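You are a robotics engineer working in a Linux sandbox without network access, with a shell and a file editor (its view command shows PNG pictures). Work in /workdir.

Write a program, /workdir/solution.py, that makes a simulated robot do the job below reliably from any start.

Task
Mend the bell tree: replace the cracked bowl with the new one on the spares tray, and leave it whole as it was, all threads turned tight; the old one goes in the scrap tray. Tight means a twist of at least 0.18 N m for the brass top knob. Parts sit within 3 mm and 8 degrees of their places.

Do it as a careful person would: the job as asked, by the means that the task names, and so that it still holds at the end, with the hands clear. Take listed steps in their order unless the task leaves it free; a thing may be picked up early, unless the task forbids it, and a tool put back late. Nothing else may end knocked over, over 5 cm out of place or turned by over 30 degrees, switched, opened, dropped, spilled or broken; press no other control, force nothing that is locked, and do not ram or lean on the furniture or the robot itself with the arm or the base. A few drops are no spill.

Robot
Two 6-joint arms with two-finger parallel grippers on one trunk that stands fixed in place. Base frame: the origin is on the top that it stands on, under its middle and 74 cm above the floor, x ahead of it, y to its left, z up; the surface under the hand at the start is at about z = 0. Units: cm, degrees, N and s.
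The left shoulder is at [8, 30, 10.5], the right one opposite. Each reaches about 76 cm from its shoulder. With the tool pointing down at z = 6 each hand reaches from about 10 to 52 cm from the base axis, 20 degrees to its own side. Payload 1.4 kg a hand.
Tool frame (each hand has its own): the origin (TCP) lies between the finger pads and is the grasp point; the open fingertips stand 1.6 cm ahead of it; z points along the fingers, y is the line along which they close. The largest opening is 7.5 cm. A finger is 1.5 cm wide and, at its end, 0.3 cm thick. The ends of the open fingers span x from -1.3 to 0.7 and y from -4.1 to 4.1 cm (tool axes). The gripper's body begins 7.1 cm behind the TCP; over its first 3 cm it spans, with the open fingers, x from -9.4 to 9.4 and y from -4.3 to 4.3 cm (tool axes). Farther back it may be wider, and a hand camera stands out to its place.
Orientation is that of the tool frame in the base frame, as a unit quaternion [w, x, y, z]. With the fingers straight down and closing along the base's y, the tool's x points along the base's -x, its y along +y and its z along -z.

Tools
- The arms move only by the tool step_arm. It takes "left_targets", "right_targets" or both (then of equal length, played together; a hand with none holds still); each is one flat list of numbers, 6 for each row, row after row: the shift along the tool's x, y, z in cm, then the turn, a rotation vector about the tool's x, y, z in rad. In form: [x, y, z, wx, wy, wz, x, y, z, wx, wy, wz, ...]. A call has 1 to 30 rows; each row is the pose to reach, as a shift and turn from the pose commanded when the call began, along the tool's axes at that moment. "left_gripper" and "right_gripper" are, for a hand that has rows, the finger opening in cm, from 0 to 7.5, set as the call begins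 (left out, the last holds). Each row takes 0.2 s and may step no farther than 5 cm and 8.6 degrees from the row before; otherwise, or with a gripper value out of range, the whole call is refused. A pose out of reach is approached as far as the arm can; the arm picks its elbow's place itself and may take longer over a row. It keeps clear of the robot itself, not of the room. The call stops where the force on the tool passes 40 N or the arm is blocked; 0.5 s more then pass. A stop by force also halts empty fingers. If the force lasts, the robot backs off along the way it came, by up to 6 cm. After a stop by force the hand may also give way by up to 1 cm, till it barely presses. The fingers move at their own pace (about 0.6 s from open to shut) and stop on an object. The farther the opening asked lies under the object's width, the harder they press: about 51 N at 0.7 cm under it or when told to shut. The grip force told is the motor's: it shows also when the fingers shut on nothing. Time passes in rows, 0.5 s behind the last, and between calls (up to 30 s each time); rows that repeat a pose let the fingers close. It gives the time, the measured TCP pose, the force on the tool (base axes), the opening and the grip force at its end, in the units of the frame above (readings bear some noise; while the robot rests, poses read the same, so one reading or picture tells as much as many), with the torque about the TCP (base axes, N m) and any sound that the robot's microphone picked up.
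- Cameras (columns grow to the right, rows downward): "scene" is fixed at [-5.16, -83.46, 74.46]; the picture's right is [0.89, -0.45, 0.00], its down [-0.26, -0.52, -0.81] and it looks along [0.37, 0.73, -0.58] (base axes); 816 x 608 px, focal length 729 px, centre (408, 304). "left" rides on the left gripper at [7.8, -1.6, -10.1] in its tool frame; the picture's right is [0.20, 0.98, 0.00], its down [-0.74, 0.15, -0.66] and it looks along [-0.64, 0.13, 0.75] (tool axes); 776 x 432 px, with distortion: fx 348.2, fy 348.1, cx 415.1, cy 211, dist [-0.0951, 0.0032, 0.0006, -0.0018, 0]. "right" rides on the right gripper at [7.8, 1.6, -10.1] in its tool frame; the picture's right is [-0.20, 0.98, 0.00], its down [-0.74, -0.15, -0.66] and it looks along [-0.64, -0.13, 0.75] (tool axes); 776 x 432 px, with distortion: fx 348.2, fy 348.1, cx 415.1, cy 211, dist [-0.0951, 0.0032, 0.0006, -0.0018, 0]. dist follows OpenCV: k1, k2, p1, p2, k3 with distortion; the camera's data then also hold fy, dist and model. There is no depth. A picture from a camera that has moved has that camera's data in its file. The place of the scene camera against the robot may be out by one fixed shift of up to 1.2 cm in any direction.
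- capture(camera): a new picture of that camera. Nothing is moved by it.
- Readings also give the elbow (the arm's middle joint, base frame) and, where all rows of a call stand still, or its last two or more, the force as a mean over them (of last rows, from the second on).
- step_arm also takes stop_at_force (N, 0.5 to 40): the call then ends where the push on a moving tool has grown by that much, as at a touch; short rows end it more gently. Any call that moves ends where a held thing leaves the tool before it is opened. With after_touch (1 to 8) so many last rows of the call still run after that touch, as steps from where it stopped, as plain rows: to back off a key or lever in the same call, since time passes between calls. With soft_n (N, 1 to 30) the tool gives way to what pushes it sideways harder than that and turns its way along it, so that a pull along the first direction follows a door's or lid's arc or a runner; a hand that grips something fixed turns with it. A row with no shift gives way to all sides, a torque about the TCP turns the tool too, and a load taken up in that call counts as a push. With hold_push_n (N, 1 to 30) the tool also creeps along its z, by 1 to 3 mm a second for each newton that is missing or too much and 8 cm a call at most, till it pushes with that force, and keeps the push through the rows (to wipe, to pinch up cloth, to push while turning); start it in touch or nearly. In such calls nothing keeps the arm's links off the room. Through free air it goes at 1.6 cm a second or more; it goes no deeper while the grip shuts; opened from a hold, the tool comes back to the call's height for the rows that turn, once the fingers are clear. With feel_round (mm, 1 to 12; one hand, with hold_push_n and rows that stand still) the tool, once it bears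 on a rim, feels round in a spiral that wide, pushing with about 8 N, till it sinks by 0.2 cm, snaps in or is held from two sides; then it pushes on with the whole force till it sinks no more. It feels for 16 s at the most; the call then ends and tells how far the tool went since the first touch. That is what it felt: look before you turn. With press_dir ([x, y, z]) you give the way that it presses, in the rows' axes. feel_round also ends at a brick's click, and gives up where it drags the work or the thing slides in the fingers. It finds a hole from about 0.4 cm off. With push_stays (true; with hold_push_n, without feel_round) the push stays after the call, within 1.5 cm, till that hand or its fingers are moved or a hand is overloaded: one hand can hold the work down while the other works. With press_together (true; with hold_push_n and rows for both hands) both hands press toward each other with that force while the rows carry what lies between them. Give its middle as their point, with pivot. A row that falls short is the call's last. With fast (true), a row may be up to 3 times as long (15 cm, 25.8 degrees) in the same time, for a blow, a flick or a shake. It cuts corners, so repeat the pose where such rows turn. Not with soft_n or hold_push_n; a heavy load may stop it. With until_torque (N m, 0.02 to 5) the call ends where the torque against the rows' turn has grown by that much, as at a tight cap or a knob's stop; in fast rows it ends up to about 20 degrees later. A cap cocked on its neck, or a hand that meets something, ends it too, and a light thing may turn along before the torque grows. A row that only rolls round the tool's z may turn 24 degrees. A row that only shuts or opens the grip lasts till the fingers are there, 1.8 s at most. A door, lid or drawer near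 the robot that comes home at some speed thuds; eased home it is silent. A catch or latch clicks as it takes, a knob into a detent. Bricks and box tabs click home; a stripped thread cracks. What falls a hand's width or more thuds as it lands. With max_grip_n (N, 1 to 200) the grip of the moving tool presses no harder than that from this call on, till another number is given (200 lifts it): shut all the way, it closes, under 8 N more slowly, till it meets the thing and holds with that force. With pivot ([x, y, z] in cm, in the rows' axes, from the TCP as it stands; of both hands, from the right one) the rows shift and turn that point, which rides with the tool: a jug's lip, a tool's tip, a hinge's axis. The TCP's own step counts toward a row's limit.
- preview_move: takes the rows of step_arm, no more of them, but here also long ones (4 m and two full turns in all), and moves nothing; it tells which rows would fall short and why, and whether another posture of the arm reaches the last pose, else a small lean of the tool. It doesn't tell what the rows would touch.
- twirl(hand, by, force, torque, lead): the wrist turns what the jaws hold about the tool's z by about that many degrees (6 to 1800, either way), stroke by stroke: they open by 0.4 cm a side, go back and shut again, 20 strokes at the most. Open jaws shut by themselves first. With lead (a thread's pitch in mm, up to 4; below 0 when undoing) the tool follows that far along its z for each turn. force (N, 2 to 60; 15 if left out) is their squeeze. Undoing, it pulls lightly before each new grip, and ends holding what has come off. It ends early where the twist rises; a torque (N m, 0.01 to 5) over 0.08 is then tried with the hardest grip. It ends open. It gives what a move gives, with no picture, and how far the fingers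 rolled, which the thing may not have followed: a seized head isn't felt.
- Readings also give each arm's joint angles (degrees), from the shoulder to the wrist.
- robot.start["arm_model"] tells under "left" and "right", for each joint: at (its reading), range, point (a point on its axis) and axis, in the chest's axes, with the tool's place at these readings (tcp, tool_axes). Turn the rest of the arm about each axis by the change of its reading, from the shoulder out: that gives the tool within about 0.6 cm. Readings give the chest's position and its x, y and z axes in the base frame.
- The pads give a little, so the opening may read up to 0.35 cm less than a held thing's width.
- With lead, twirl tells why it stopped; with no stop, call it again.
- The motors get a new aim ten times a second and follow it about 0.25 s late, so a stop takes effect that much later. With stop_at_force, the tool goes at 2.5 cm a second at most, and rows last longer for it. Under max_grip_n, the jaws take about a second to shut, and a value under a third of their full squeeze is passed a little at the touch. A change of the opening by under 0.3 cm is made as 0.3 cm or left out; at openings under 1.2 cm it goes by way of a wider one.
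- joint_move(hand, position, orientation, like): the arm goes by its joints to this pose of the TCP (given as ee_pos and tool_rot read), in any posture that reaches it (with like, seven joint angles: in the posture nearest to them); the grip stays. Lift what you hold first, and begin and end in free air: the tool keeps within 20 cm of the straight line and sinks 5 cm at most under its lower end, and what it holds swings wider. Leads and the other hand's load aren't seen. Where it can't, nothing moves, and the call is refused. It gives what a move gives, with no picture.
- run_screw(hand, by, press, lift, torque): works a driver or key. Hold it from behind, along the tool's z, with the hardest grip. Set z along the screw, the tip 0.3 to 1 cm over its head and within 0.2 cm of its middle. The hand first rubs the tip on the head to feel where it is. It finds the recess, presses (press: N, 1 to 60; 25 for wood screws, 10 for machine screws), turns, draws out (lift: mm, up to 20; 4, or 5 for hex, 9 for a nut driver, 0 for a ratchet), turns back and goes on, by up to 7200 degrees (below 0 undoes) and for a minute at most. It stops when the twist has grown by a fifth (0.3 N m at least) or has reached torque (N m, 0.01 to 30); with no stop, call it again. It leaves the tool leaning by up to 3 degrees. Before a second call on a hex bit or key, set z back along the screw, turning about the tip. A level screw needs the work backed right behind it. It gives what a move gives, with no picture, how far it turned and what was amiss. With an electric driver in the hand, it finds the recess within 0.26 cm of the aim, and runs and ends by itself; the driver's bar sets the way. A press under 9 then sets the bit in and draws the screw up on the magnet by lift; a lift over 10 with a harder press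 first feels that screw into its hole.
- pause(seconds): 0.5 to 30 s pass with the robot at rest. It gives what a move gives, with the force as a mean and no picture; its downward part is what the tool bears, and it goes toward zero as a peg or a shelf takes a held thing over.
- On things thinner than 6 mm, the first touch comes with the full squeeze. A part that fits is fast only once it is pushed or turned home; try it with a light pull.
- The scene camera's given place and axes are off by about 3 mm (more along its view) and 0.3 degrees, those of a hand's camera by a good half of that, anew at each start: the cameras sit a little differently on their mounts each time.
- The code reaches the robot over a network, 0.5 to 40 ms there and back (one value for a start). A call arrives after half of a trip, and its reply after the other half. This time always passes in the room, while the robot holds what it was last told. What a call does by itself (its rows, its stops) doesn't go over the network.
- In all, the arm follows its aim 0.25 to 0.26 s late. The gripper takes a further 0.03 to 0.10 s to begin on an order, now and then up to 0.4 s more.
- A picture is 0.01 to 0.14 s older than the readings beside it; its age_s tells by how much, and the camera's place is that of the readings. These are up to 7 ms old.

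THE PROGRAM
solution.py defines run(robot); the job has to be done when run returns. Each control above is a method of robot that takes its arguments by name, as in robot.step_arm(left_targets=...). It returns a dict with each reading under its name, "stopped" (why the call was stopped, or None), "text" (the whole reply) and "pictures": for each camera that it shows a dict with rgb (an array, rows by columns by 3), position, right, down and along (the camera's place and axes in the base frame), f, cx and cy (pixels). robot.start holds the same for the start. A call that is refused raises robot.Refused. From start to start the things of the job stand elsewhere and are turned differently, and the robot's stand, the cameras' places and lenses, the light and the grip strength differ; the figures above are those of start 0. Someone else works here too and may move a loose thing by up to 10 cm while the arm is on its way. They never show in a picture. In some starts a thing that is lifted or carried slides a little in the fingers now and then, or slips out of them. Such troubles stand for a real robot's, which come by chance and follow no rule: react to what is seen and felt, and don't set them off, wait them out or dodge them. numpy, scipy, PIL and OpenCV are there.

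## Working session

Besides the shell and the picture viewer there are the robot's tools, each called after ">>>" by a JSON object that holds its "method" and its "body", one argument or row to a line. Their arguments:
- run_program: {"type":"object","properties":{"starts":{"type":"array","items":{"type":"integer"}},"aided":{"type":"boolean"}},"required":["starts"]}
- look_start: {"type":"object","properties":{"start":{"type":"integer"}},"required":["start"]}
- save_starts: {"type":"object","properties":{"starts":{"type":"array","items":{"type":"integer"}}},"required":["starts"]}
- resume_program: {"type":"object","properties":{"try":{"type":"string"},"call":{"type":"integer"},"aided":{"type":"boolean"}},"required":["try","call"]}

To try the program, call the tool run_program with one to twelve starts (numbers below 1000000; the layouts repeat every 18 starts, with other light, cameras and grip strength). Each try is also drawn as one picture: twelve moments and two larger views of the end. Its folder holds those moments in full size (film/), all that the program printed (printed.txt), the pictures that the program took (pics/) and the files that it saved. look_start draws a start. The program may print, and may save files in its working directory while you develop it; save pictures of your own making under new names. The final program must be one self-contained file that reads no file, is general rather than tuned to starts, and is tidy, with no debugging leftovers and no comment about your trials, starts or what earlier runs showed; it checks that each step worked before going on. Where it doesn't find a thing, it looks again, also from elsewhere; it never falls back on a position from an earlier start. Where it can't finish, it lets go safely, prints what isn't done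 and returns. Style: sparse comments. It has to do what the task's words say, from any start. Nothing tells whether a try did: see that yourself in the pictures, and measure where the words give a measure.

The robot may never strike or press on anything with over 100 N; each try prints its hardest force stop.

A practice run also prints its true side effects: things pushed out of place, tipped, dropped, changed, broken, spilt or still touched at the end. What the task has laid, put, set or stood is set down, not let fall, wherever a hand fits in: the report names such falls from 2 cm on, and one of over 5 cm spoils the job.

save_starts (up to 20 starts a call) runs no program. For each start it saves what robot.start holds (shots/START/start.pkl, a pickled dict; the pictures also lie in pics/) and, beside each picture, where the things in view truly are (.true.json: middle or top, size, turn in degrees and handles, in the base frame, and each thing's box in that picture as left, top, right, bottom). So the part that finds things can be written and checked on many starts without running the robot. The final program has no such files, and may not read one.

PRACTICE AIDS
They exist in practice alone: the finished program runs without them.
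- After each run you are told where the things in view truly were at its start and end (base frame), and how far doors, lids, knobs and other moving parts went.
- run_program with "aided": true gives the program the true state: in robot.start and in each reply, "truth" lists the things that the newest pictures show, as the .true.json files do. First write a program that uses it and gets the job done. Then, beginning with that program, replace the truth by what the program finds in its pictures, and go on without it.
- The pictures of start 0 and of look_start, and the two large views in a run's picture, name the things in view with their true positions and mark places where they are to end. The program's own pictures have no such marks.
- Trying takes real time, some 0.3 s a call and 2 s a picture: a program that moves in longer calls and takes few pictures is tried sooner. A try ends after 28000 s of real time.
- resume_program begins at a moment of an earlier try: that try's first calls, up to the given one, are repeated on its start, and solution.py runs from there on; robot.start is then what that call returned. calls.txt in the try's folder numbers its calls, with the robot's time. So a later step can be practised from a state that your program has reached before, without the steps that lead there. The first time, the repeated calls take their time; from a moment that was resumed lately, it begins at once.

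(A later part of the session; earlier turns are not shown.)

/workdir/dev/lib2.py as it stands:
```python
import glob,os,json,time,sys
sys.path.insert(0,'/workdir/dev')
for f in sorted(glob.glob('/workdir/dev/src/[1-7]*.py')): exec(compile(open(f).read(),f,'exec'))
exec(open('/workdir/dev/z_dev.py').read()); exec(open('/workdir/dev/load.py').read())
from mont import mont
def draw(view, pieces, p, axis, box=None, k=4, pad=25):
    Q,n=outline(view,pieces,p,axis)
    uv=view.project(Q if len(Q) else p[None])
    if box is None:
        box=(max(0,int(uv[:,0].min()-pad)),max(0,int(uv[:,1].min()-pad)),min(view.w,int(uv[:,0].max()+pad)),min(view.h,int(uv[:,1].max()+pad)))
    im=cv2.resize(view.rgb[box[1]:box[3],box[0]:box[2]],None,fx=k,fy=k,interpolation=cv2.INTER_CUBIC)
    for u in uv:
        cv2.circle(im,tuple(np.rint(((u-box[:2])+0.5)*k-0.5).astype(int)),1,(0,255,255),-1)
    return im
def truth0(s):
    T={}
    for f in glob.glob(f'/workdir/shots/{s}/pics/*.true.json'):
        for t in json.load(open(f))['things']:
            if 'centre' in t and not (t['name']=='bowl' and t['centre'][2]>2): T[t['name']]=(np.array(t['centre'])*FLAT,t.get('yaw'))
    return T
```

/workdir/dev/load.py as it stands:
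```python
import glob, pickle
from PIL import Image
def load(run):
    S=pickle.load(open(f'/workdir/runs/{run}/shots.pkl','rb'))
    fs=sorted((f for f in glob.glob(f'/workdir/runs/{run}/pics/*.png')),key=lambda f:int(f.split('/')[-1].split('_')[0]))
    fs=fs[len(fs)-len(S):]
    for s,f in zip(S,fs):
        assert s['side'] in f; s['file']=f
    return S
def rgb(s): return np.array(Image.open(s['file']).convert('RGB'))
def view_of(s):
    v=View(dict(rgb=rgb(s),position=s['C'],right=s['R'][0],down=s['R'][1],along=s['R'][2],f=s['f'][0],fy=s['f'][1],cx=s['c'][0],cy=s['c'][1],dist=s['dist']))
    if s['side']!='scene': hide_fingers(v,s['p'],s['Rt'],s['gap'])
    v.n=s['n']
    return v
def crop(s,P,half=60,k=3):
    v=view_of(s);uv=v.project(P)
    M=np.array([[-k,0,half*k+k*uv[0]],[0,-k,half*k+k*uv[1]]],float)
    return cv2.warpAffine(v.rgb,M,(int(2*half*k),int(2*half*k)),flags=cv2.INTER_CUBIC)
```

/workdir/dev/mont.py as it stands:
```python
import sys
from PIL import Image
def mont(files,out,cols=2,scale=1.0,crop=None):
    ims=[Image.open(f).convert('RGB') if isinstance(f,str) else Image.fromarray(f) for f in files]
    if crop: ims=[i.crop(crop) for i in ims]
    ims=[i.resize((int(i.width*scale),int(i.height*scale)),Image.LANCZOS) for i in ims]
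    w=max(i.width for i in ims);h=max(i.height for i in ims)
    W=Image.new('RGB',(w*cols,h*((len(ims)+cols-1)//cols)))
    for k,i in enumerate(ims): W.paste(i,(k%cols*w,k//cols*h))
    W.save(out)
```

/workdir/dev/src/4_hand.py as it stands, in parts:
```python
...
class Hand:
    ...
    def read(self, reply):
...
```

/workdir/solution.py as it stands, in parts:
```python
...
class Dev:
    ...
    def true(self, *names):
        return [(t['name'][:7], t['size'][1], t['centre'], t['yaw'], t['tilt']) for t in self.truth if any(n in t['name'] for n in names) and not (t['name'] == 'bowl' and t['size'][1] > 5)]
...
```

```bash
cd /workdir/runs/008_start0 && grep -v -e preview log.txt | awk -F'[][ ]' '$2>=124 && $2<=148' | cut -c1-330; cd /workdir/dev; python3 -c "
exec(open('lib2.py').read())
S=load('008_start0')
mont([S[i]['file'] for i in (22,23,24,25)],'/workdir/pics/z.png')
"
```

```text
[124 199 512s]     mv l [19.44  9.65 22.14] err [-0.22  0.07 -0.31] [-0.3  0.8 -0.1] F [ 0.3  2.1 -3.7] Tz -0.04 gap 2.44 28.6
[124 199 512s] undo 6.0 0.47 [('bell tr', 12.4, [20.7, 9.8, 10.1], -85.0, 0), ('brass t', 2.5, [20.7, 9.8, 21.3], -34.0, 1)]
[125 200 514s]     mv l [19.44  9.65 22.64] err [-0.24  0.1  -0.28] [-0.1  0.8 -0.2] F [ 0.7  2.3 -2.6] Tz -0.03 gap 2.44 28.7
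[125 200 514s] rise 1.0
[126 202 517s]     mv l [19.51  9.88 22.64] err [-0.08  0.24 -0.26] [0.7 0.2 0.2] F [-0.2 -2.5  1.9] Tz 0.13 gap 2.44 28.9
[127 206 521s]     mv l [37.21 39.54  5.88] err [-0.15  0.07  0.06] [0.  0.5 0.1] F [-1.2 -0.1  1.7] Tz -0.04 gap 2.44 28.2
[128 206 521s]   shot 19 left taking off the knob
[128 206 522s]   fit held [37.61 39.83  4.2 ] [-2.2 -1.1] score 0.75 hue 0.94 sup 35.83
[129 207 524s]     mv l [37.07 39.45  1.47] err [-0.05  0.14  0.31] [ 0.2 -0.   0.1] F [-0.4 -0.1  2. ] Tz 0.01 gap 2.44 29.3
[130 209 525s]     mv l [37.02 39.59  1.78] err [-0.   -0.09  0.01] [-0.2 -0.1  0. ] F [ 0.3 -0.5  1.2] Tz 0.05 gap 4.03 0.0
[131 210 525s]     mv l [37.02 39.59  5.28] err [-0.02  0.09 -0.27] [-0.1  0.3  0.2] F [-0.5 -1.  -2.3] Tz 0.04 gap 4.03 0.0
[132 210 526s]   shot 20 left taking off the knob
[132 210 526s]   fit the knob [37.53 39.83 -0.05] [0.2 0. ] score 0.71 hue 0.97 sup 43.37
[132 210 526s] == taking off the collar [('bell tr', 12.4, [20.7, 9.8, 10.1], -85.0, 0), ('bowl', 4.8, [26.0, 25.8, 1.5], 83.0, 0), ('bowl', 4.4, [20.7, 9.8, 14.6], -85.0, 0), ('wooden ', 1.5, [20.7, 9.8, 16.6], -85.0, 0), ('bowl', 4.0, [20.7, 9.8, 17.0], -85.0, 0), ('red col', 2.1, [20.7, 9.8, 18.4], -85.0, 0), ('brass t', 2.5,
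[134 214 529s]     mv l [15.31 13.7  24.  ] err [ 0.01 -0.08  0.02] [-0.4 -0.   0.1] F [ 1.9 -0.9  3.4] Tz -0.1 gap 4.03 0.0
[135 214 529s]   shot 21 left taking off the collar
[135 214 529s]   fit tree [19.79  9.42 20.06] [1.  0.4] score 0.77 hue 0.79 sup 124.69
[136 216 530s]     mv l [19.54  9.66 20.08] err [-0.04  0.18 -0.07] [ 0.2 -0.   0.2] F [ 2.1 -3.2  5.2] Tz 0.03 gap 4.73 0.0
[137 216 533s]   shot 22 left taking off the collar
[137 216 533s]   fit tree [19.7   9.61 18.02] [0.5 0.7] score 0.78 hue 0.75 sup 151.65
[138 217 533s]     mv l [19.45  9.85 19.85] err [-0.06  0.22 -0.09] [0.1 0.1 0.2] F [ 0.1 -2.3  1.5] Tz 0.02 gap 4.73 0.0
[139 217 534s]     mv l [19.45  9.85 19.85] err [-0.07  0.13 -0.13] [0.2 0.1 0.1] F [-1.1  2.9 -3. ] Tz 0.0 gap 4.73 0.0
[140 218 534s]     mv l [19.45  9.85 19.85] err [-0.01  0.01 -0.04] [0.2 0.1 0.2] F [-1.4  1.6 -1.7] Tz 0.01 gap 4.73 0.1
[141 220 546s]     mv l [19.45  9.85 19.85] err [ 0.09 -0.14  0.1 ] [ 0.1 -0.2  0.2] F [-0.5 -0.3  0.7] Tz -0.01 gap 2.03 28.8
[142 222 551s]     mv l [19.45  9.85 23.13] err [ 0.12 -0.11 -0.08] [ 0.1 -0.   0.1] F [-1.3  0.8 -2.8] Tz -0.01 gap 2.03 28.9
[143 227 558s]     mv l [10.27 54.27  5.83] err [-0.01 -0.19 -0.07] [-0.4  0.5 -0. ] F [-2.3 -3.   0.9] Tz -0.11 gap 2.03 28.5
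[144 227 559s]   shot 23 left taking off the collar
[144 227 559s]   fit held [10.27 54.19  3.85] [0.3 0.6] score 0.84 hue 1.0 sup 25.28
[145 229 562s]     mv l [10.3  54.48  1.6 ] err [0.32 2.26 2.19] [ 5.9 -0.9  0. ] F [-1.3 -3.8 11.2] Tz 0.0 gap 2.03 28.2
[146 230 564s]     mv l [10.62 56.75  3.79] err [ 0.03 -0.06 -0.43] [ 0. -0.  0.] F [-0.3 -2.1 -0.8] Tz 0.0 gap 3.54 0.1
[147 231 564s]     mv l [10.62 56.75  7.29] err [-0.02  0.03 -0.42] [-0.2  0.2  0.3] F [ 1.1 -0.3 -5.5] Tz 0.1 gap 3.54 0.1
[148 231 565s]   shot 24 left taking off the collar
[148 231 565s]   fit the collar [10.84 57.23  2.1 ] [ 0.3 -0.1] score 0.85 hue 1.0 sup 37.7
[148 231 565s] == taking off bowl 6 [('bell tr', 12.4, [20.7, 9.8, 10.1], -85.0, 0), ('bowl', 4.8, [26.0, 25.8, 1.5], 83.0, 0), ('bowl', 4.4, [20.7, 9.8, 14.6], -86.0, 0), ('wooden ', 1.5, [20.7, 9.8, 16.6], -86.0, 0), ('bowl', 4.0, [12.2, 57.2, 0.9], 37.0, 0), ('red col', 2.1, [12.2, 57.2, 2.3], 37.0, 0), ('brass t', 2.5, [38.8
```

View /workdir/pics/z.png

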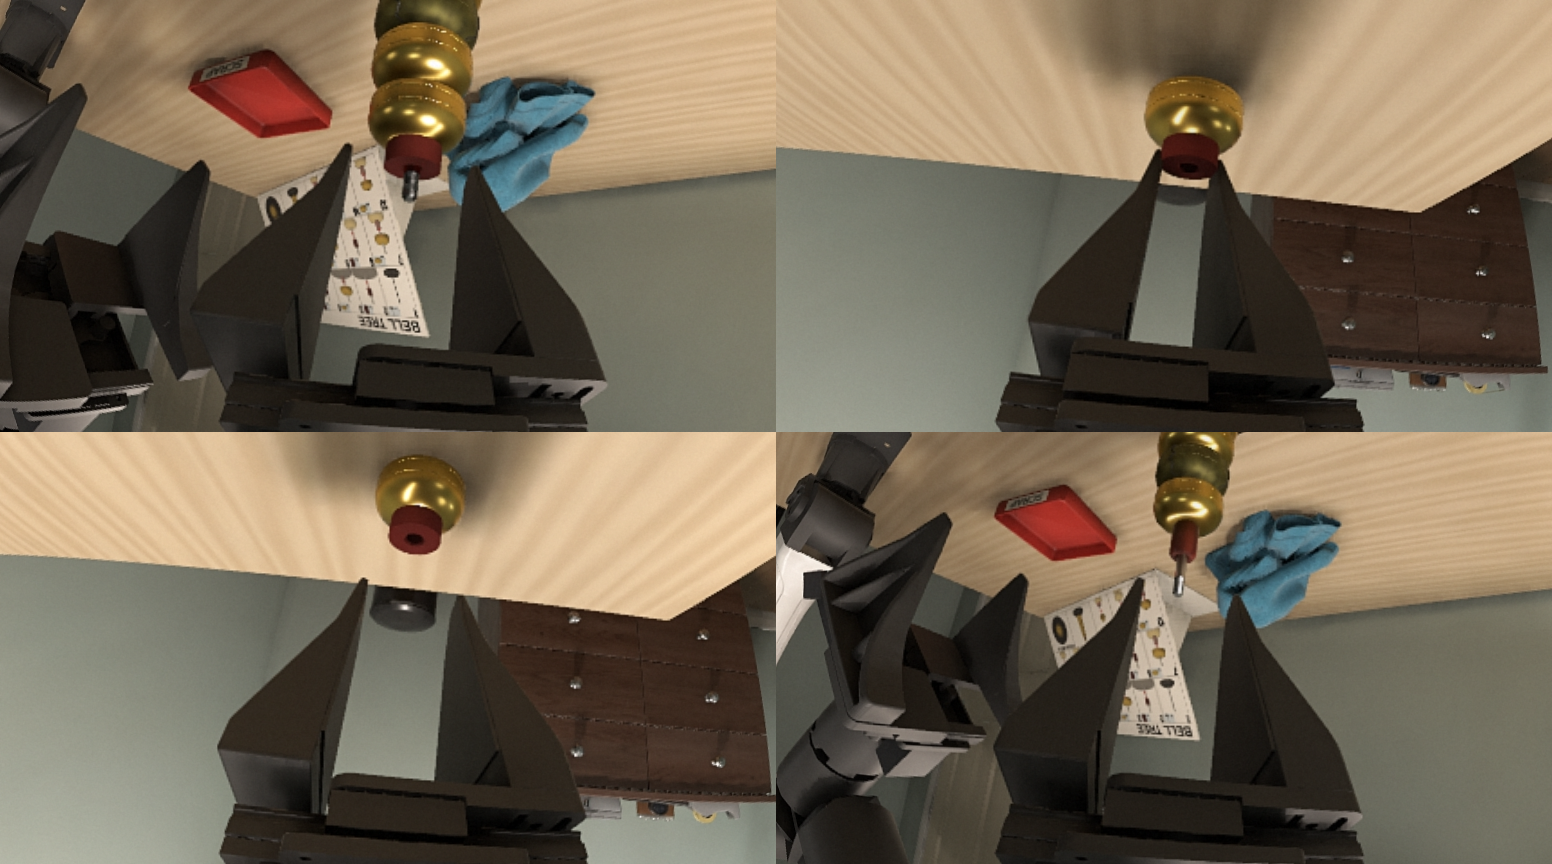

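```bash
cd /workdir/runs/008_start1 && grep -v -e preview -e ' mv ' log.txt | awk -F'[][ ]' '$2>=45' | cut -c1-200 | head -70; grep -v -e preview log.txt | awk -F'[][ ]' '$2>=75 && $2<=84' | cut -c1-260
```

```text
[47 41 41s]   shot 16 right looking the job over
[50 43 43s]   shot 17 right looking the job over
[50 43 43s] scrap tray namespace(p=array([ 22.1 , -22.85,   0.  ]), yaw=76.2, score=0.64027152300454)
[52 46 45s] == taking off the knob [('bell tr', 12.4, [16.7, 4.1, 10.1], -148.0, 0), ('bowl', 4.8, [21.0, 24.3, 1.5], -138.0, 0), ('bowl', 4.4, [16.7, 4.1, 14.6], -148.0, 0), ('bowl', 4.0, [16.7, 4.1,
[76 51 51s]   shot 18 left taking off the knob
[76 51 51s]   fit tree [17.66  3.95 20.1 ] [ 1.1 -0.5] score 0.8 hue 0.89 sup 105.81
[78 52 52s]   shot 19 left taking off the knob
[78 52 52s]   fit tree [17.73  4.03 18.92] [0.7 0.5] score 0.76 hue 0.91 sup 149.16
[81 56 61s] undo 0 0.05 [('bell tr', 12.4, [16.7, 4.1, 10.1], -148.0, 0), ('brass t', 2.5, [16.7, 4.1, 20.2], -130.0, 0)]
[83 60 73s] undo 0.06 0.03 [('bell tr', 12.4, [16.7, 4.1, 10.1], -148.0, 0), ('brass t', 2.5, [16.7, 4.1, 20.2], -110.0, 0)]
[85 64 84s] undo 0.11 -0.02 [('bell tr', 12.4, [16.7, 4.1, 10.1], -148.0, 0), ('brass t', 2.5, [16.7, 4.1, 20.2], -91.0, 0)]
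[87 67 95s] undo 0.17 0.05 [('bell tr', 12.4, [16.7, 4.1, 10.1], -148.0, 0), ('brass t', 2.5, [16.7, 4.1, 20.2], -71.0, 0)]
[89 71 109s] undo 0.22 0.04 [('bell tr', 12.4, [16.7, 4.1, 10.1], -148.0, 0), ('brass t', 2.5, [16.7, 4.1, 20.2], -54.0, 0)]
[91 75 121s] undo 0.28 0.02 [('bell tr', 12.4, [16.7, 4.1, 10.1], -148.0, 0), ('brass t', 2.5, [16.7, 4.1, 20.2], -34.0, 0)]
[93 79 135s] undo 0.33 0.08 [('bell tr', 12.4, [16.7, 4.1, 10.1], -148.0, 0), ('brass t', 2.5, [16.7, 4.1, 20.2], -18.0, 0)]
[95 83 147s] undo 0.39 0.03 [('bell tr', 12.4, [16.7, 4.1, 10.1], -148.0, 0), ('brass t', 2.5, [16.7, 4.1, 20.2], 2.0, 0)]
[97 87 160s] undo 0.44 -0.01 [('bell tr', 12.4, [16.7, 4.1, 10.1], -148.0, 0), ('brass t', 2.5, [16.7, 4.1, 20.2], 18.0, 0)]
[99 90 170s] undo 0.5 0.03 [('bell tr', 12.4, [16.7, 4.1, 10.1], -148.0, 0), ('brass t', 2.5, [16.7, 4.1, 20.2], 37.0, 0)]
[101 94 182s] undo 0.56 0.02 [('bell tr', 12.4, [16.7, 4.1, 10.1], -148.0, 0), ('brass t', 2.5, [16.7, 4.1, 20.2], 54.0, 0)]
[103 98 195s] undo 0.61 0.01 [('bell tr', 12.4, [16.7, 4.1, 10.1], -148.0, 0), ('brass t', 2.5, [16.7, 4.1, 20.2], 74.0, 0)]
[105 101 207s] undo 0.67 0.02 [('bell tr', 12.4, [16.7, 4.1, 10.1], -148.0, 0), ('brass t', 2.5, [16.7, 4.1, 20.2], 90.0, 0)]
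[107 105 220s] undo 0.72 0.01 [('bell tr', 12.4, [16.7, 4.1, 10.1], -148.0, 0), ('brass t', 2.5, [16.7, 4.1, 20.2], 110.0, 0)]
[109 109 230s] undo 0.78 0.04 [('bell tr', 12.4, [16.7, 4.1, 10.1], -148.0, 0), ('brass t', 2.5, [16.7, 4.1, 20.2], 128.0, 0)]
[111 112 240s] undo 0.83 0.08 [('bell tr', 12.4, [16.7, 4.1, 10.1], -148.0, 0), ('brass t', 2.5, [16.7, 4.1, 20.2], 148.0, 0)]
[113 116 254s] undo 0.89 0.06 [('bell tr', 12.4, [16.7, 4.1, 10.1], -148.0, 0), ('brass t', 2.5, [16.7, 4.1, 20.2], 162.0, 0)]
[115 120 264s] undo 0.94 0.03 [('bell tr', 12.4, [16.7, 4.1, 10.1], -148.0, 0), ('brass t', 2.5, [16.7, 4.1, 20.3], -178.0, 0)]
[117 124 278s] undo 1.0 0.04 [('bell tr', 12.4, [16.7, 4.1, 10.1], -148.0, 0), ('brass t', 2.5, [16.7, 4.1, 20.3], -162.0, 0)]
[119 128 289s] undo 1.06 0.08 [('bell tr', 12.4, [16.7, 4.1, 10.1], -148.0, 0), ('brass t', 2.5, [16.7, 4.1, 20.3], -143.0, 0)]
[121 131 301s] undo 1.11 0.05 [('bell tr', 12.4, [16.7, 4.1, 10.1], -148.0, 0), ('brass t', 2.5, [16.7, 4.1, 20.3], -126.0, 0)]
[123 136 314s] undo 1.17 -0.0 [('bell tr', 12.4, [16.7, 4.1, 10.1], -148.0, 0), ('brass t', 2.5, [16.7, 4.1, 20.3], -107.0, 0)]
[125 140 328s] undo 1.22 0.04 [('bell tr', 12.4, [16.7, 4.1, 10.1], -148.0, 0), ('brass t', 2.5, [16.7, 4.1, 20.3], -90.0, 0)]
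[127 143 339s] undo 1.28 0.05 [('bell tr', 12.4, [16.7, 4.1, 10.1], -148.0, 0), ('brass t', 2.5, [16.7, 4.1, 20.3], -70.0, 0)]
[129 147 350s] undo 1.33 0.06 [('bell tr', 12.4, [16.7, 4.1, 10.1], -148.0, 0), ('brass t', 2.5, [16.7, 4.1, 20.3], -54.0, 0)]
[131 151 365s] undo 1.39 0.05 [('bell tr', 12.4, [16.7, 4.1, 10.1], -148.0, 0), ('brass t', 2.5, [16.7, 4.1, 20.3], -35.0, 0)]
[133 155 376s] undo 1.44 0.03 [('bell tr', 12.4, [16.7, 4.1, 10.1], -148.0, 0), ('brass t', 2.5, [16.7, 4.1, 20.3], -18.0, 0)]
[135 158 386s] undo 1.5 0.01 [('bell tr', 12.4, [16.7, 4.1, 10.1], -148.0, 0), ('brass t', 2.5, [16.7, 4.1, 20.3], 2.0, 0)]
[137 162 399s] undo 1.56 0.03 [('bell tr', 12.4, [16.7, 4.1, 10.1], -148.0, 0), ('brass t', 2.5, [16.7, 4.1, 20.3], 18.0, 0)]
[139 166 410s] undo 1.61 0.06 [('bell tr', 12.4, [16.7, 4.1, 10.1], -148.0, 0), ('brass t', 2.5, [16.7, 4.1, 20.3], 38.0, 0)]
[141 170 422s] undo 1.67 0.03 [('bell tr', 12.4, [16.7, 4.1, 10.1], -148.0, 0), ('brass t', 2.5, [16.7, 4.1, 20.3], 54.0, 0)]
[143 173 435s] undo 1.72 0.05 [('bell tr', 12.4, [16.7, 4.1, 10.1], -148.0, 0), ('brass t', 2.5, [16.7, 4.1, 20.3], 73.0, 0)]
[145 178 448s] undo 1.78 0.07 [('bell tr', 12.4, [16.7, 4.1, 10.1], -148.0, 0), ('brass t', 2.5, [16.7, 4.1, 20.3], 90.0, 0)]
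[147 181 458s] undo 1.83 0.02 [('bell tr', 12.4, [16.7, 4.1, 10.1], -148.0, 0), ('brass t', 2.5, [16.7, 4.1, 20.3], 110.0, 0)]
[149 185 469s] undo 1.89 0.02 [('bell tr', 12.4, [16.7, 4.1, 10.1], -148.0, 0), ('brass t', 2.5, [16.7, 4.1, 20.3], 126.0, 0)]
[151 188 480s] undo 1.94 0.02 [('bell tr', 12.4, [16.7, 4.1, 10.1], -148.0, 0), ('brass t', 2.5, [16.7, 4.1, 20.3], 146.0, 0)]
[153 192 490s] undo 2.0 0.03 [('bell tr', 12.4, [16.7, 4.1, 10.1], -148.0, 0), ('brass t', 2.5, [16.7, 4.1, 20.3], 162.0, 0)]
[155 195 499s] undo 2.06 0.02 [('bell tr', 12.4, [16.7, 4.1, 10.1], -148.0, 0), ('brass t', 2.5, [16.7, 4.1, 20.4], -179.0, 0)]
[157 199 512s] undo 2.11 0.03 [('bell tr', 12.4, [16.7, 4.1, 10.1], -148.0, 0), ('brass t', 2.5, [16.7, 4.1, 20.4], -161.0, 0)]
[159 203 524s] undo 2.17 0.04 [('bell tr', 12.4, [16.7, 4.1, 10.1], -148.0, 0), ('brass t', 2.5, [16.7, 4.1, 20.4], -142.0, 0)]
[161 207 539s] undo 2.22 -0.02 [('bell tr', 12.4, [16.7, 4.1, 10.1], -148.0, 0), ('brass t', 2.5, [16.7, 4.1, 20.4], -123.0, 0)]
[163 211 550s] undo 2.28 0.03 [('bell tr', 12.4, [16.7, 4.1, 10.1], -148.0, 0), ('brass t', 2.5, [16.7, 4.1, 20.4], -104.0, 0)]
[165 214 562s] undo 2.33 0.05 [('bell tr', 12.4, [16.7, 4.1, 10.1], -148.0, 0), ('brass t', 2.5, [16.7, 4.1, 20.4], -85.0, 0)]
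[167 218 572s] undo 2.39 0.01 [('bell tr', 12.4, [16.7, 4.1, 10.1], -148.0, 0), ('brass t', 2.5, [16.7, 4.1, 20.4], -65.0, 0)]
[169 221 582s] undo 2.44 0.03 [('bell tr', 12.4, [16.7, 4.1, 10.1], -148.0, 0), ('brass t', 2.5, [16.7, 4.1, 20.4], -46.0, 0)]
[171 225 596s] undo 2.5 0.02 [('bell tr', 12.4, [16.7, 4.1, 10.1], -148.0, 0), ('brass t', 2.5, [16.7, 4.1, 20.4], -26.0, 0)]
[173 229 606s] undo 2.56 0.02 [('bell tr', 12.4, [16.7, 4.1, 10.1], -148.0, 0), ('brass t', 2.5, [16.7, 4.1, 20.4], -7.0, 0)]
[175 233 617s] undo 2.61 0.04 [('bell tr', 12.4, [16.7, 4.1, 10.1], -148.0, 0), ('brass t', 2.5, [16.7, 4.1, 20.4], 13.0, 0)]
[177 237 631s] undo 2.67 0.03 [('bell tr', 12.4, [16.7, 4.1, 10.1], -148.0, 0), ('brass t', 2.5, [16.7, 4.1, 20.4], 32.0, 0)]
[179 241 642s] undo 2.72 0.07 [('bell tr', 12.4, [16.7, 4.1, 10.1], -148.0, 0), ('brass t', 2.5, [16.7, 4.1, 20.4], 51.0, 0)]
[181 244 652s] undo 2.78 0.12 [('bell tr', 12.4, [16.7, 4.1, 10.1], -148.0, 0), ('brass t', 2.5, [16.7, 4.1, 20.4], 71.0, 0)]
[183 248 664s] undo 2.83 0.04 [('bell tr', 12.4, [16.7, 4.1, 10.1], -148.0, 0), ('brass t', 2.5, [16.7, 4.1, 20.4], 89.0, 0)]
[185 252 675s] undo 2.89 0.07 [('bell tr', 12.4, [16.7, 4.1, 10.1], -148.0, 0), ('brass t', 2.5, [16.7, 4.1, 20.4], 109.0, 0)]
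[187 256 686s] undo 2.94 0.03 [('bell tr', 12.4, [16.7, 4.1, 10.1], -148.0, 0), ('brass t', 2.5, [16.7, 4.1, 20.4], 125.0, 0)]
[189 260 700s] undo 3.0 0.02 [('bell tr', 12.4, [16.7, 4.1, 10.1], -148.0, 0), ('brass t', 2.5, [16.7, 4.1, 20.4], 145.0, 0)]
[191 263 710s] undo 3.06 0.03 [('bell tr', 12.4, [16.7, 4.1, 10.1], -148.0, 0), ('brass t', 2.5, [16.7, 4.1, 20.4], 161.0, 0)]
[193 267 723s] undo 3.11 0.02 [('bell tr', 12.4, [16.7, 4.1, 10.1], -148.0, 0), ('brass t', 2.5, [16.7, 4.1, 20.5], -178.0, 0)]
[195 270 733s] undo 3.17 0.05 [('bell tr', 12.4, [16.7, 4.1, 10.1], -148.0, 0), ('brass t', 2.5, [16.7, 4.1, 20.5], -159.0, 0)]
[197 274 744s] undo 3.22 0.03 [('bell tr', 12.4, [16.7, 4.1, 10.1], -148.0, 0), ('brass t', 2.5, [16.7, 4.1, 20.5], -139.0, 0)]
[199 278 755s] undo 3.28 0.03 [('bell tr', 12.4, [16.7, 4.1, 10.1], -148.0, 0), ('brass t', 2.5, [16.7, 4.1, 20.5], -120.0, 0)]
[201 282 770s] undo 3.33 0.01 [('bell tr', 12.4, [16.7, 4.1, 10.1], -148.0, 0), ('brass t', 2.5, [16.7, 4.1, 20.5], -100.0, 0)]
[203 286 784s] undo 3.39 0.02 [('bell tr', 12.4, [16.7, 4.1, 10.1], -148.0, 0), ('brass t', 2.5, [16.7, 4.1, 20.5], -81.0, 0)]
[75 51 50s]     mv l [17.56  3.98 24.  ] err [-0.03 -0.01  0.  ] [ 0.3  0.4 -0.2] F [ 1.8 -2.3  3.8] Tz -0.02 gap 7.5 0.0
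[76 51 51s]   shot 18 left taking off the knob
[76 51 51s]   fit tree [17.66  3.95 20.1 ] [ 1.1 -0.5] score 0.8 hue 0.89 sup 105.81
[77 52 52s]     mv l [17.52  4.27 21.08] err [-0.04 -0.01  0.05] [ 0.1  0.4 -0.1] F [-0.4 -4.5  6.2] Tz 0.1 gap 5.2 0.1
[78 52 52s]   shot 19 left taking off the knob
[78 52 52s]   fit tree [17.73  4.03 18.92] [0.7 0.5] score 0.76 hue 0.91 sup 149.16
[79 53 53s]     mv l [17.59  4.35 20.8 ] err [-0.11 -0.03 -0.02] [ 0.2  0.3 -0.1] F [ 1.4 -1.9  2.7] Tz 0.03 gap 5.2 0.0
[80 55 54s]     mv l [17.65  4.37 20.8 ] err [-0.07 -0.01 -0.02] [ 0.1 -0.1  0.1] F [-2.4  5.  -6.3] Tz 0.05 gap 4.2 0.1
[81 56 61s]     mv l [17.53  4.32 20.8 ] err [-0.12 -0.05  0.03] [-0.2  0.1 -0.8] F [ 3.6 -0.3  3.2] Tz -0.26 gap 2.4 51.0
[81 56 61s] undo 0 0.05 [('bell tr', 12.4, [16.7, 4.1, 10.1], -148.0, 0), ('brass t', 2.5, [16.7, 4.1, 20.2], -130.0, 0)]
[82 58 65s]     mv l [17.65  4.37 20.8 ] err [-0.01 -0.05 -0.05] [-0.  -0.1  0.3] F [ 0.  -2.2  0.8] Tz 0.14 gap 4.18 0.1
[83 60 73s]     mv l [17.53  4.32 20.8 ] err [-0.1  -0.08 -0.02] [-0.2  0.4 -0.6] F [ 0.   3.3 -0.3] Tz -0.18 gap 2.52 28.3
[83 60 73s] undo 0.06 0.03 [('bell tr', 12.4, [16.7, 4.1, 10.1], -148.0, 0), ('brass t', 2.5, [16.7, 4.1, 20.2], -110.0, 0)]
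[84 62 76s]     mv l [17.65  4.37 20.81] err [-0.01 -0.05 -0.05] [0.1 0.  0.1] F [-0.9 -1.  -0.8] Tz 0.13 gap 4.22 0.0
```

```bash
cd /workdir/runs/008_start16 && grep -v -e preview -e ' mv ' -e undo log.txt | awk -F'[][ ]' '$2>=100' | cut -c1-150 | head -110; cd ..; for r in 006_start0 006_start5 006_start6 006_start16 007_start1 007_start14; do echo $r; ls $r; done | tr '\n' ' '
```

```text
[111 181 444s] rise 1.02
[114 189 451s]   shot 19 left taking off the knob
[114 189 451s]   fit held [16.46 52.58  3.8 ] [-0.3 -1.3] score 0.68 hue 0.96 sup 33.08
[119 194 455s]   shot 20 left taking off the knob
[119 194 455s]   fit the knob [16.49 52.68 -0.12] [ 1.4 -0.5] score 0.7 hue 0.91 sup 42.71
[119 194 455s] == taking off the collar [('bell tr', 12.4, [23.0, -5.5, 10.1], -89.0, 0), ('bowl', 4.8, [19.1, 19.5, 1.5], 148.0, 0), ('bowl', 4.4, [2
[125 200 460s]   shot 21 left taking off the collar
[125 200 460s]   fit tree [22.59 -5.92 20.16] [ 1.3 -0.7] score 0.73 hue 0.62 sup 78.55
[127 201 462s]   shot 22 left taking off the collar
[127 201 462s]   fit tree [22.54 -5.79 18.05] [0.4 0.4] score 0.77 hue 0.71 sup 149.27
[134 212 485s]   shot 23 left taking off the collar
[134 212 485s]   fit held [39.06 32.83  4.02] [-0.7  0.2] score 0.86 hue 0.99 sup 26.84
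[140 217 489s]   shot 24 left taking off the collar
[140 217 489s]   fit the collar [39.15 32.89 -0.37] [ 0.1 -0. ] score 0.86 hue 1.0 sup 37.2
[140 217 489s] == taking off bowl 6 [('bell tr', 12.4, [23.0, -5.5, 10.1], -89.0, 0), ('bowl', 4.8, [19.1, 19.5, 1.5], 148.0, 0), ('bowl', 4.4, [22.9,
[143 221 492s]   shot 25 left taking off bowl 6
[143 221 492s]   fit tree [22.59 -5.93 20.07] [0.7 0.3] score 0.74 hue 0.74 sup 112.03
[145 223 494s]   shot 26 left taking off bowl 6
[145 223 494s]   fit tree [22.57 -5.8  16.22] [0.6 0.3] score 0.76 hue 0.73 sup 170.5
[150 233 507s]   shot 27 left taking off bowl 6
[150 233 507s]   fit held [24.03 47.3   4.06] [-0.2  0.3] score 0.79 hue 0.83 sup 42.32
[155 238 512s]   shot 28 left taking off bowl 6
[155 238 512s]   fit bowl 6 [23.89 47.4  -0.35] [1.3 0.1] score 0.79 hue 0.89 sup 54.25
[155 238 512s] == taking off spacer 6 [('bell tr', 12.4, [23.0, -5.5, 10.1], -89.0, 0), ('bowl', 4.8, [19.1, 19.5, 1.5], 148.0, 0), ('bowl', 4.4, [22.
[161 243 516s]   shot 29 left taking off spacer 6
[161 243 516s]   fit tree [22.63 -5.97 20.14] [ 1.2 -0.6] score 0.73 hue 0.36 sup 63.45
[163 245 518s]   shot 30 left taking off spacer 6
[163 245 518s]   fit tree [22.46 -5.75 15.63] [0.1 0.8] score 0.74 hue 0.56 sup 156.47
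[169 254 533s]   shot 31 left taking off spacer 6
[169 254 533s]   fit held [38.18 24.33  4.71] [-26.2   0.2] score 0.84 hue 0.23 sup 22.04
[173 258 537s]   shot 32 left taking off spacer 6
[173 258 537s]   fit spacer 6 [38.64 24.3  -0.22] [-0.8 -0.3] score 0.83 hue 0.11 sup 35.24
[177 260 539s]   shot 33 left taking off spacer 6
[177 260 539s]   fit spacer 6 [38.68 24.26 -0.34] [-0.5  0.3] score 0.82 hue 0.41 sup 31.97
[177 260 539s] == taking off bowl 5 [('bell tr', 12.4, [23.0, -5.5, 10.1], -89.0, 0), ('bowl', 4.8, [19.1, 19.5, 1.5], 148.0, 0), ('bowl', 4.4, [22.9,
[180 263 542s]   shot 34 left taking off bowl 5
[180 263 542s]   fit tree [22.79 -5.87 20.09] [0.6 0.2] score 0.76 hue 0.62 sup 105.75
[182 265 544s]   shot 35 left taking off bowl 5
[182 265 544s]   fit tree [22.47 -5.76 13.75] [0.5 0.4] score 0.76 hue 0.59 sup 208.52
[189 277 562s]   shot 36 left taking off bowl 5
[189 277 562s]   fit held [28.86 39.75  4.02] [-0.1  0.2] score 0.84 hue 0.82 sup 51.78
[194 282 566s]   shot 37 left taking off bowl 5
[194 282 566s]   fit bowl 5 [29.11 39.83 -0.41] [ 0.7 -0.6] score 0.78 hue 0.93 sup 57.53
[194 282 566s] == taking off spacer 5 [('bell tr', 12.4, [23.0, -5.5, 10.1], -89.0, 0), ('bowl', 4.8, [19.1, 19.5, 1.5], 148.0, 0), ('bowl', 4.4, [29.
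[197 286 569s]   shot 38 left taking off spacer 5
[197 286 569s]   fit tree [22.66 -5.88 20.16] [0.6 0.2] score 0.77 hue 0.39 sup 106.15
[199 288 571s]   shot 39 left taking off spacer 5
[199 288 571s]   fit tree [22.51 -5.71 13.12] [0.5 0.4] score 0.75 hue 0.43 sup 202.68
[205 298 585s]   shot 40 left taking off spacer 5
[205 298 585s]   fit held [30.88 30.8   4.51] [-25.3  -2.7] score 0.78 hue 0.15 sup 18.27
[210 303 590s]   shot 41 left taking off spacer 5
[210 303 590s]   fit spacer 5 [31.12 30.84 -0.19] [-0.9 -0.4] score 0.81 hue 0.27 sup 34.5
[214 305 591s]   shot 42 left taking off spacer 5
[214 305 591s]   fit spacer 5 [31.15 30.96 -0.28] [-0.7 -0.2] score 0.82 hue 0.38 sup 31.73
[217 307 593s]   shot 43 left taking off spacer 5
[221 309 595s]   shot 44 left taking off spacer 5
[221 309 595s]   fit spacer 5 [31.11 30.97 -0.27] [-0.6  0. ] score 0.83 hue 0.35 sup 32.62
[224 312 598s]   shot 45 left taking off spacer 5
[227 313 599s]   shot 46 left taking off spacer 5
[230 315 601s]   shot 47 left taking off spacer 5
[233 318 603s]   shot 48 left taking off spacer 5
[236 320 605s]   shot 49 left taking off spacer 5
[239 322 607s]   shot 50 left taking off spacer 5
[246 322 608s] Traceback (most recent call last):
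During handling of the above exception, another exception occurred:
<run_path>.Trouble: spacer 5 was not found within reach
[246 322 608s] == end [('bell tr', 12.4, [23.0, -5.5, 10.1], -89.0, 0), ('bowl', 4.8, [19.1, 19.5, 1.5], 148.0, 0), ('wooden ', 1.5, [32.0, 30.9, 1.1]
006_start0 calls.txt film film.png log.txt pics printed.txt shots.pkl solution.py 006_start5 calls.txt film film.png log.txt pics printed.txt shots.pkl solution.py 006_start6 calls.txt film film.png log.txt pics printed.txt shots.pkl solution.py 006_start16 calls.txt film film.png log.txt pics printed.txt shots.pkl solution.py 007_start1 calls.txt film film.png log.txt pics printed.txt shots.pkl solution.py 007_start14 calls.txt film film.png log.txt pics printed.txt shots.pkl solution.py 
```

```bash
cd /workdir/runs/008_start1 && awk -F'[][ ]' '$2>=52 && $2<=75' log.txt | cut -c1-360 | head -30; cd /workdir/dev; python3 -c "
exec(open('lib2.py').read())
S=load('008_start16')
ims=[crop(S[i],S[i]['p']+S[i]['Rt'][:,2]*d,70,2.7) for i,d in ((30,1),(31,1),(32,4),(33,5),(39,1),(40,1),(41,4),(42,5))]
mont(ims,'/workdir/pics/z.png',cols=4)
"; grep -v preview ../runs/008_start16/log.txt | awk -F'[][ ]' '$2>=162 && $2<=173' | cut -c1-200
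```

```text
[52 46 45s]     mv r [12.14 -9.94 18.  ] err [-0.   -0.01  0.1 ] [-0.   0.   0.2] F [1.1 0.4 2.7] Tz -0.05 gap 7.5 0.0
[52 46 45s] == taking off the knob [('bell tr', 12.4, [16.7, 4.1, 10.1], -148.0, 0), ('bowl', 4.8, [21.0, 24.3, 1.5], -138.0, 0), ('bowl', 4.4, [16.7, 4.1, 14.6], -148.0, 0), ('bowl', 4.0, [16.7, 4.1, 17.0], -148.0, 0), ('red col', 2.1, [16.7, 4.1, 18.4], -148.0, 0), ('brass t', 2.5, [16.7, 4.1, 20.2], -148.0, 0), ('cracked', 4.8, [16.7, 4.1, 12.1], -148.0, 
[53 46 45s]     preview left hand would fall short: row 1 (row 1: joint 4 at its end (1 is at the shoulder); short by 39.7 cm and 143.0 degrees; another posture of the arm reaches the last pose)
[54 46 45s]     preview left hand would fall short: row 1 (row 1: joint 4 at its end (1 is at the shoulder); short by 39.7 cm and 147.0 degrees; another posture of the arm reaches the last pose)
[55 46 45s]     preview left hand would fall short: row 1 (row 1: joint 4 at its end (1 is at the shoulder); short by 40.1 cm and 152.0 degrees; another posture of the arm reaches the last pose)
[56 46 45s]     preview left hand would fall short: row 1 (row 1: joint 4 at its end (1 is at the shoulder); short by 38.2 cm and 142.0 degrees; another posture of the arm reaches the last pose)
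[57 46 45s]     preview left hand would fall short: row 1 (row 1: joint 4 at its end (1 is at the shoulder); short by 37.7 cm and 137.0 degrees; another posture of the arm reaches the last pose)
[58 46 45s]     preview left hand would fall short: row 1 (row 1: joint 4 at its end (1 is at the shoulder); short by 37.6 cm and 133.0 degrees; another posture of the arm reaches the last pose)
[59 46 45s]     preview left hand would fall short: row 1 (row 1: joint 4 at its end (1 is at the shoulder); short by 37.2 cm and 128.0 degrees; another posture of the arm reaches the last pose)
[60 46 45s]     preview left hand would fall short: row 1 (row 1: joint 4 at its end (1 is at the shoulder); short by 36.8 cm and 123.0 degrees; another posture of the arm reaches the last pose)
[61 46 46s]     preview left hand would fall short: row 1 (row 1: joint 4 at its end (1 is at the shoulder); short by 36.4 cm and 118.0 degrees; another posture of the arm reaches the last pose)
[62 46 46s]     preview left hand would fall short: row 1 (row 1: joint 4 at its end (1 is at the shoulder); short by 31.2 cm and 57.0 degrees; another posture of the arm reaches the last pose)
[63 46 46s]     preview left hand would fall short: row 1 (row 1: joint 4 at its end (1 is at the shoulder); short by 31.2 cm and 60.0 degrees; another posture of the arm reaches the last pose)
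[64 46 46s]     preview left hand would fall short: row 1 (row 1: joint 4 at its end (1 is at the shoulder); short by 31.6 cm and 64.0 degrees; another posture of the arm reaches the last pose)
[65 46 46s]     preview left hand would fall short: row 1 (row 1: joint 4 at its end (1 is at the shoulder); short by 31.6 cm and 66.0 degrees; another posture of the arm reaches the last pose)
[66 46 46s]     preview left hand would fall short: row 1 (row 1: joint 4 at its end (1 is at the shoulder); short by 32.4 cm and 72.0 degrees; another posture of the arm reaches the last pose)
[67 46 46s]     preview left hand would fall short: row 1 (row 1: joint 4 at its end (1 is at the shoulder); short by 32.7 cm and 75.0 degrees; another posture of the arm reaches the last pose)
[68 46 46s]     preview left hand would fall short: row 1 (row 1: joint 4 at its end (1 is at the shoulder); short by 33.2 cm and 80.0 degrees; another posture of the arm reaches the last pose)
[69 46 46s]     preview left hand would fall short: row 1 (row 1: joint 4 at its end (1 is at the shoulder); short by 33.6 cm and 84.0 degrees; another posture of the arm reaches the last pose)
[70 46 46s]     preview left hand would fall short: row 1 (row 1: joint 4 at its end (1 is at the shoulder); short by 33.6 cm and 87.0 degrees; another posture of the arm reaches the last pose)
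[71 46 46s]     preview left hand would fall short: row 1 (row 1: joint 4 at its end (1 is at the shoulder); short by 33.1 cm and 107.0 degrees; another posture of the arm reaches the last pose)
[72 46 46s]     preview left hand would fall short: row 1 (row 1: joint 4 at its end (1 is at the shoulder); short by 34.5 cm and 107.0 degrees; another posture of the arm reaches the last pose)
[73 46 47s]     preview left hand would fall short: row 1 (row 1: joint 4 at its end (1 is at the shoulder); short by 36.1 cm and 108.0 degrees; another posture of the arm reaches the last pose)
[74 46 47s]     preview left hand would fall short: row 1 (row 1: joint 4 at its end (1 is at the shoulder); short by 37.5 cm and 108.0 degrees; another posture of the arm reaches the last pose)
[75 51 50s]     mv l [17.56  3.98 24.  ] err [-0.03 -0.01  0.  ] [ 0.3  0.4 -0.2] F [ 1.8 -2.3  3.8] Tz -0.02 gap 7.5 0.0
[162 245 517s]     mv l [22.45 -5.67 18.21] err [ 0.1  -0.04 -0.16] [0.5 0.2 0.2] F [ 2.9 -5.4  4.6] Tz 0.0 gap 4.1 0.0
[163 245 518s]   shot 30 left taking off spacer 6
[163 245 518s]   fit tree [22.46 -5.75 15.63] [0.1 0.8] score 0.74 hue 0.56 sup 156.47
[164 246 518s]     mv l [22.28 -5.45 18.09] err [ 0.11 -0.07 -0.13] [0.5 0.3 0.1] F [ 1.3 -2.2  1.5] Tz -0.06 gap 4.1 0.0
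[165 246 519s]     mv l [22.28 -5.45 18.09] err [ 0.07 -0.07  0.  ] [0.4 0.2 0. ] F [ 1.6 -2.7  0.7] Tz -0.03 gap 4.1 0.1
[166 249 525s]     mv l [22.28 -5.45 18.09] err [ 0.01 -0.02  0.06] [-0.1  0.1  0.1] F [ 0.9 -3.   2.2] Tz 0.0 gap 1.52 27.2
[167 251 529s]     mv l [22.28 -5.45 23.76] err [-0.06  0.1   0.23] [-0.7 -0.1 -0.1] F [-2.   5.2 -4.7] Tz -0.01 gap 1.52 27.1
[168 254 533s]     mv l [38.15 24.34  6.46] err [ 0.01 -0.03  0.3 ] [ 0.4 -0.2  0.2] F [-0.3  0.   1.9] Tz 0.06 gap 1.52 27.0
[169 254 533s]   shot 31 left taking off spacer 6
[169 254 533s]   fit held [38.18 24.33  4.71] [-26.2   0.2] score 0.84 hue 0.23 sup 22.04
[170 256 535s]     mv l [38.17 24.34  2.22] err [ 0.07 -0.08  0.3 ] [ 0.4 -0.2  0.2] F [ 0.9 -0.8  3.3] Tz -0.02 gap 1.48 27.2
[171 257 536s]     mv l [38.24 24.26  2.52] err [-0.08  0.08 -0.02] [0.2 0.1 0.3] F [-1.8  0.5  0.8] Tz 0.0 gap 2.89 0.1
[172 258 537s]     mv l [38.24 24.26  6.02] err [-0.04  0.02 -0.18] [0.2 0.1 0.3] F [-0.6 -0.8 -2.3] Tz 0.06 gap 2.89 0.1
[173 258 537s]   shot 32 left taking off spacer 6
[173 258 537s]   fit spacer 6 [38.64 24.3  -0.22] [-0.8 -0.3] score 0.83 hue 0.11 sup 35.24
```

View /workdir/pics/z.png

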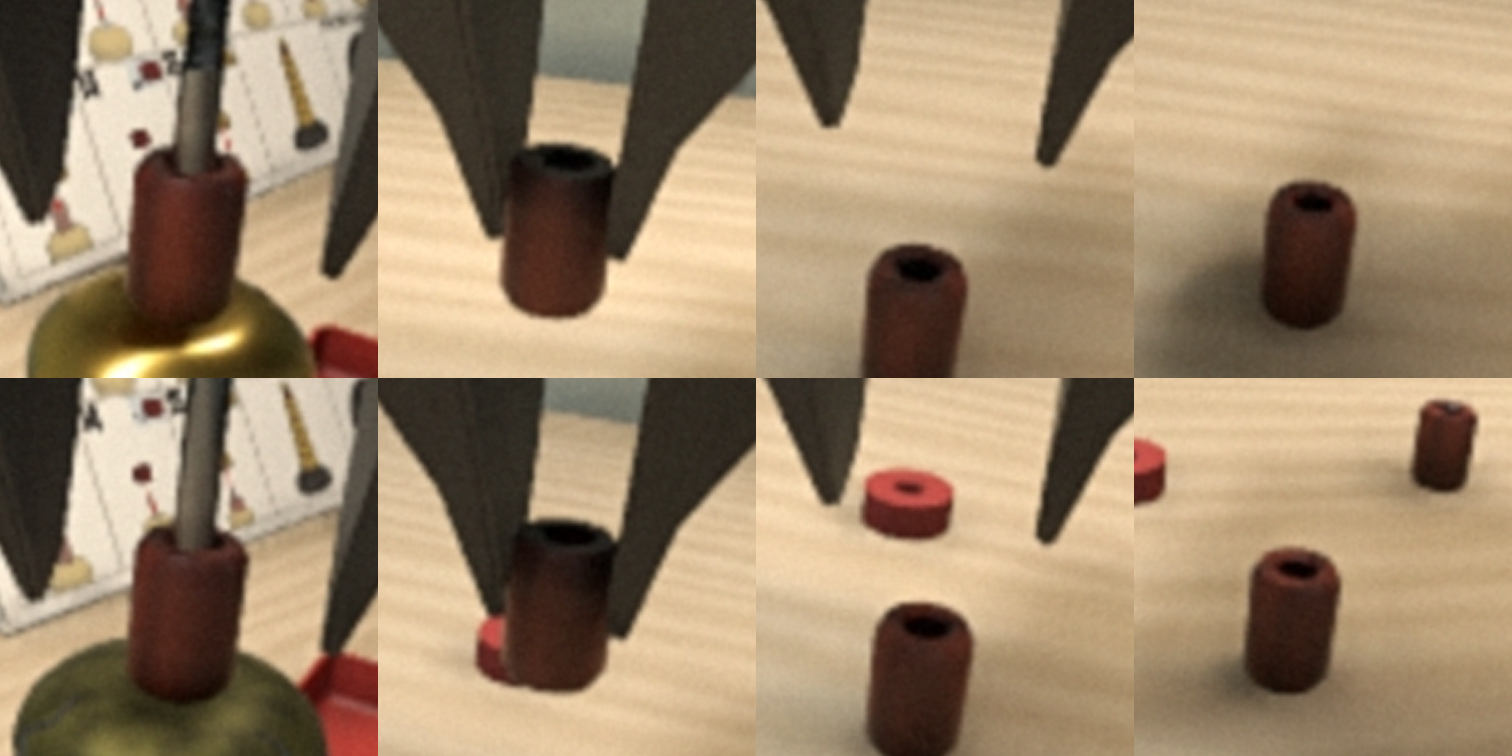

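```bash
cd /workdir/runs; grep -v preview 008_start16/log.txt | awk -F'[][ ]' '$2>=127 && $2<=133' | cut -c1-200; for r in 006_start0 006_start5 006_start6 006_start16; do echo $r; grep -a -e '==' $r/log.txt | cut -c1-60 | head -20; done; grep -n -i -e collar 006_start0/solution.py | head -20; python3 - <<'E'
import json,glob
for s in (0,):
    for t in json.load(open(f'/workdir/shots/{s}/pics/000_scene.true.json'))['things']: print(t)
E
```

```text
[127 201 462s]   shot 22 left taking off the collar
[127 201 462s]   fit tree [22.54 -5.79 18.05] [0.4 0.4] score 0.77 hue 0.71 sup 149.27
[128 202 462s]     mv l [22.36 -5.49 19.88] err [ 0.03  0.   -0.16] [0.3 0.3 0.1] F [ 1.5 -3.9  3.2] Tz 0.0 gap 4.71 0.1
[129 203 463s]     mv l [22.36 -5.49 19.88] err [ 0.03  0.   -0.17] [0.3 0.4 0.1] F [ 0.6 -0.7 -1.2] Tz 0.03 gap 4.71 0.0
[130 204 463s]     mv l [22.36 -5.49 19.88] err [-0.03 -0.08  0.06] [ 0.1  0.2 -0. ] F [-1.1  1.  -2.6] Tz -0.02 gap 4.71 0.1
[131 206 478s]     mv l [22.36 -5.49 19.88] err [-0.02  0.02  0.18] [ 0.1  0.2 -0. ] F [0.5 1.7 1.1] Tz 0.05 gap 2.17 27.8
[132 208 481s]     mv l [22.36 -5.49 23.13] err [ 0.02 -0.05  0.35] [-0.2  0.1 -0.1] F [-1.3  1.9 -2.5] Tz 0.01 gap 2.17 27.9
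[133 212 484s]     mv l [38.53 32.86  5.83] err [ 0.11 -0.14  0.23] [ 0.3 -0.  -0.2] F [ 5.4 -0.3  1.4] Tz -0.05 gap 2.17 27.4
006_start0
006_start5
006_start6
006_start16
264:COLLAR = [np.array([(1.09, 0), (1.09, 0.9)])]
278:    return stack + [Part('collar', COLLAR, 17.95, 'red', 2.15, 0.2), Part('knob', KNOB, 18.9, 'brass', 2.6, 0.25)]
{'name': 'bell tree stand', 'centre': [20.7, 9.8, 10.1], 'size': [12.4, 12.4, 20.1], 'yaw': -85.0, 'tilt': 0, 'foot_top_z': [0.0, 20.1], 'box': [247, 318, 317, 370]}
{'name': 'bowl', 'centre': [20.7, 9.8, 4.6], 'size': [5.8, 6.0, 1.8], 'yaw': -85.0, 'tilt': 0, 'foot_top_z': [3.7, 5.5], 'box': [265, 316, 303, 338]}
{'name': 'bowl', 'centre': [20.7, 9.8, 7.1], 'size': [5.4, 5.6, 1.8], 'yaw': -85.0, 'tilt': 0, 'foot_top_z': [6.2, 8.0], 'box': [265, 303, 300, 325]}
{'name': 'bowl', 'centre': [20.7, 9.8, 9.6], 'size': [5.0, 5.2, 1.8], 'yaw': -85.0, 'tilt': 0, 'foot_top_z': [8.7, 10.5], 'box': [264, 290, 298, 311]}
{'name': 'bowl', 'centre': [26.0, 25.8, 1.5], 'size': [4.6, 4.8, 1.8], 'yaw': 83.0, 'tilt': 0, 'foot_top_z': [0.6, 2.4], 'box': [292, 274, 298, 288]}
{'name': 'bowl', 'centre': [20.7, 9.8, 14.6], 'size': [4.2, 4.4, 1.8], 'yaw': -85.0, 'tilt': 0, 'foot_top_z': [13.7, 15.5], 'box': [263, 264, 292, 283]}
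{'name': 'bowl', 'centre': [20.7, 9.8, 17.0], 'size': [3.8, 4.0, 1.8], 'yaw': -85.0, 'tilt': 0, 'foot_top_z': [16.1, 17.9], 'box': [263, 248, 290, 268]}
{'name': 'red collar', 'centre': [20.7, 9.8, 18.4], 'size': [2.1, 2.1, 0.9], 'yaw': -85.0, 'tilt': 0, 'foot_top_z': [17.9, 18.8], 'box': [267, 247, 283, 255]}
{'name': 'brass top knob', 'centre': [20.7, 9.8, 20.2], 'size': [2.6, 2.5, 2.5], 'yaw': -85.0, 'tilt': 0, 'foot_top_z': [18.9, 21.4], 'box': [265, 231, 283, 250]}
{'name': 'cracked bowl', 'centre': [20.7, 9.8, 12.1], 'size': [4.6, 4.8, 1.8], 'yaw': -85.0, 'tilt': 0, 'foot_top_z': [11.2, 13.0], 'box': [264, 277, 295, 297]}
{'name': 'scrap tray', 'top': [28.4, -18.6, 0.4], 'size': [11.4, 11.4], 'yaw': -103.0}
{'name': 'bell tree leaflet', 'centre': [57.3, -33.7, 13.3], 'size': [42.0, 19.3, 26.5], 'yaw': -81.0, 'tilt': 0, 'foot_top_z': [0.0, 26.5], 'box': [489, 240, 816, 590]}
{'name': 'spares tray', 'centre': [26.0, 25.8, 0.6], 'size': [12.0, 12.0, 1.1], 'yaw': -97.0, 'tilt': 0, 'foot_top_z': [0.0, 1.1], 'box': [246, 261, 321, 312]}
{'name': 'scrap tray', 'centre': [28.4, -18.6, 1.3], 'size': [12.0, 12.0, 2.5], 'yaw': -103.0, 'tilt': 0, 'foot_top_z': [0.0, 2.5], 'box': [357, 395, 460, 481]}
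{'name': 'blue t-shirt', 'centre': [48.7, 3.1, 3.2], 'corners': [[38.8, 7.5, 0.2], [55.8, -6.9, 0.4], [58.8, -2.0, 0.4], [44.0, 14.8, 0.8]], 'top_z': 11.1, 'own_corners': [[56.6, 3.5, 0.1], [49.4, 2.7, 0.1], [43.8, 12.9, 0.1], [54.2, -4.6, 0.1]], 'lies_open': 0.2, 'neck': [40.3, 5.3, 0.5], 'box': [414, 267, 522, 350]}
```

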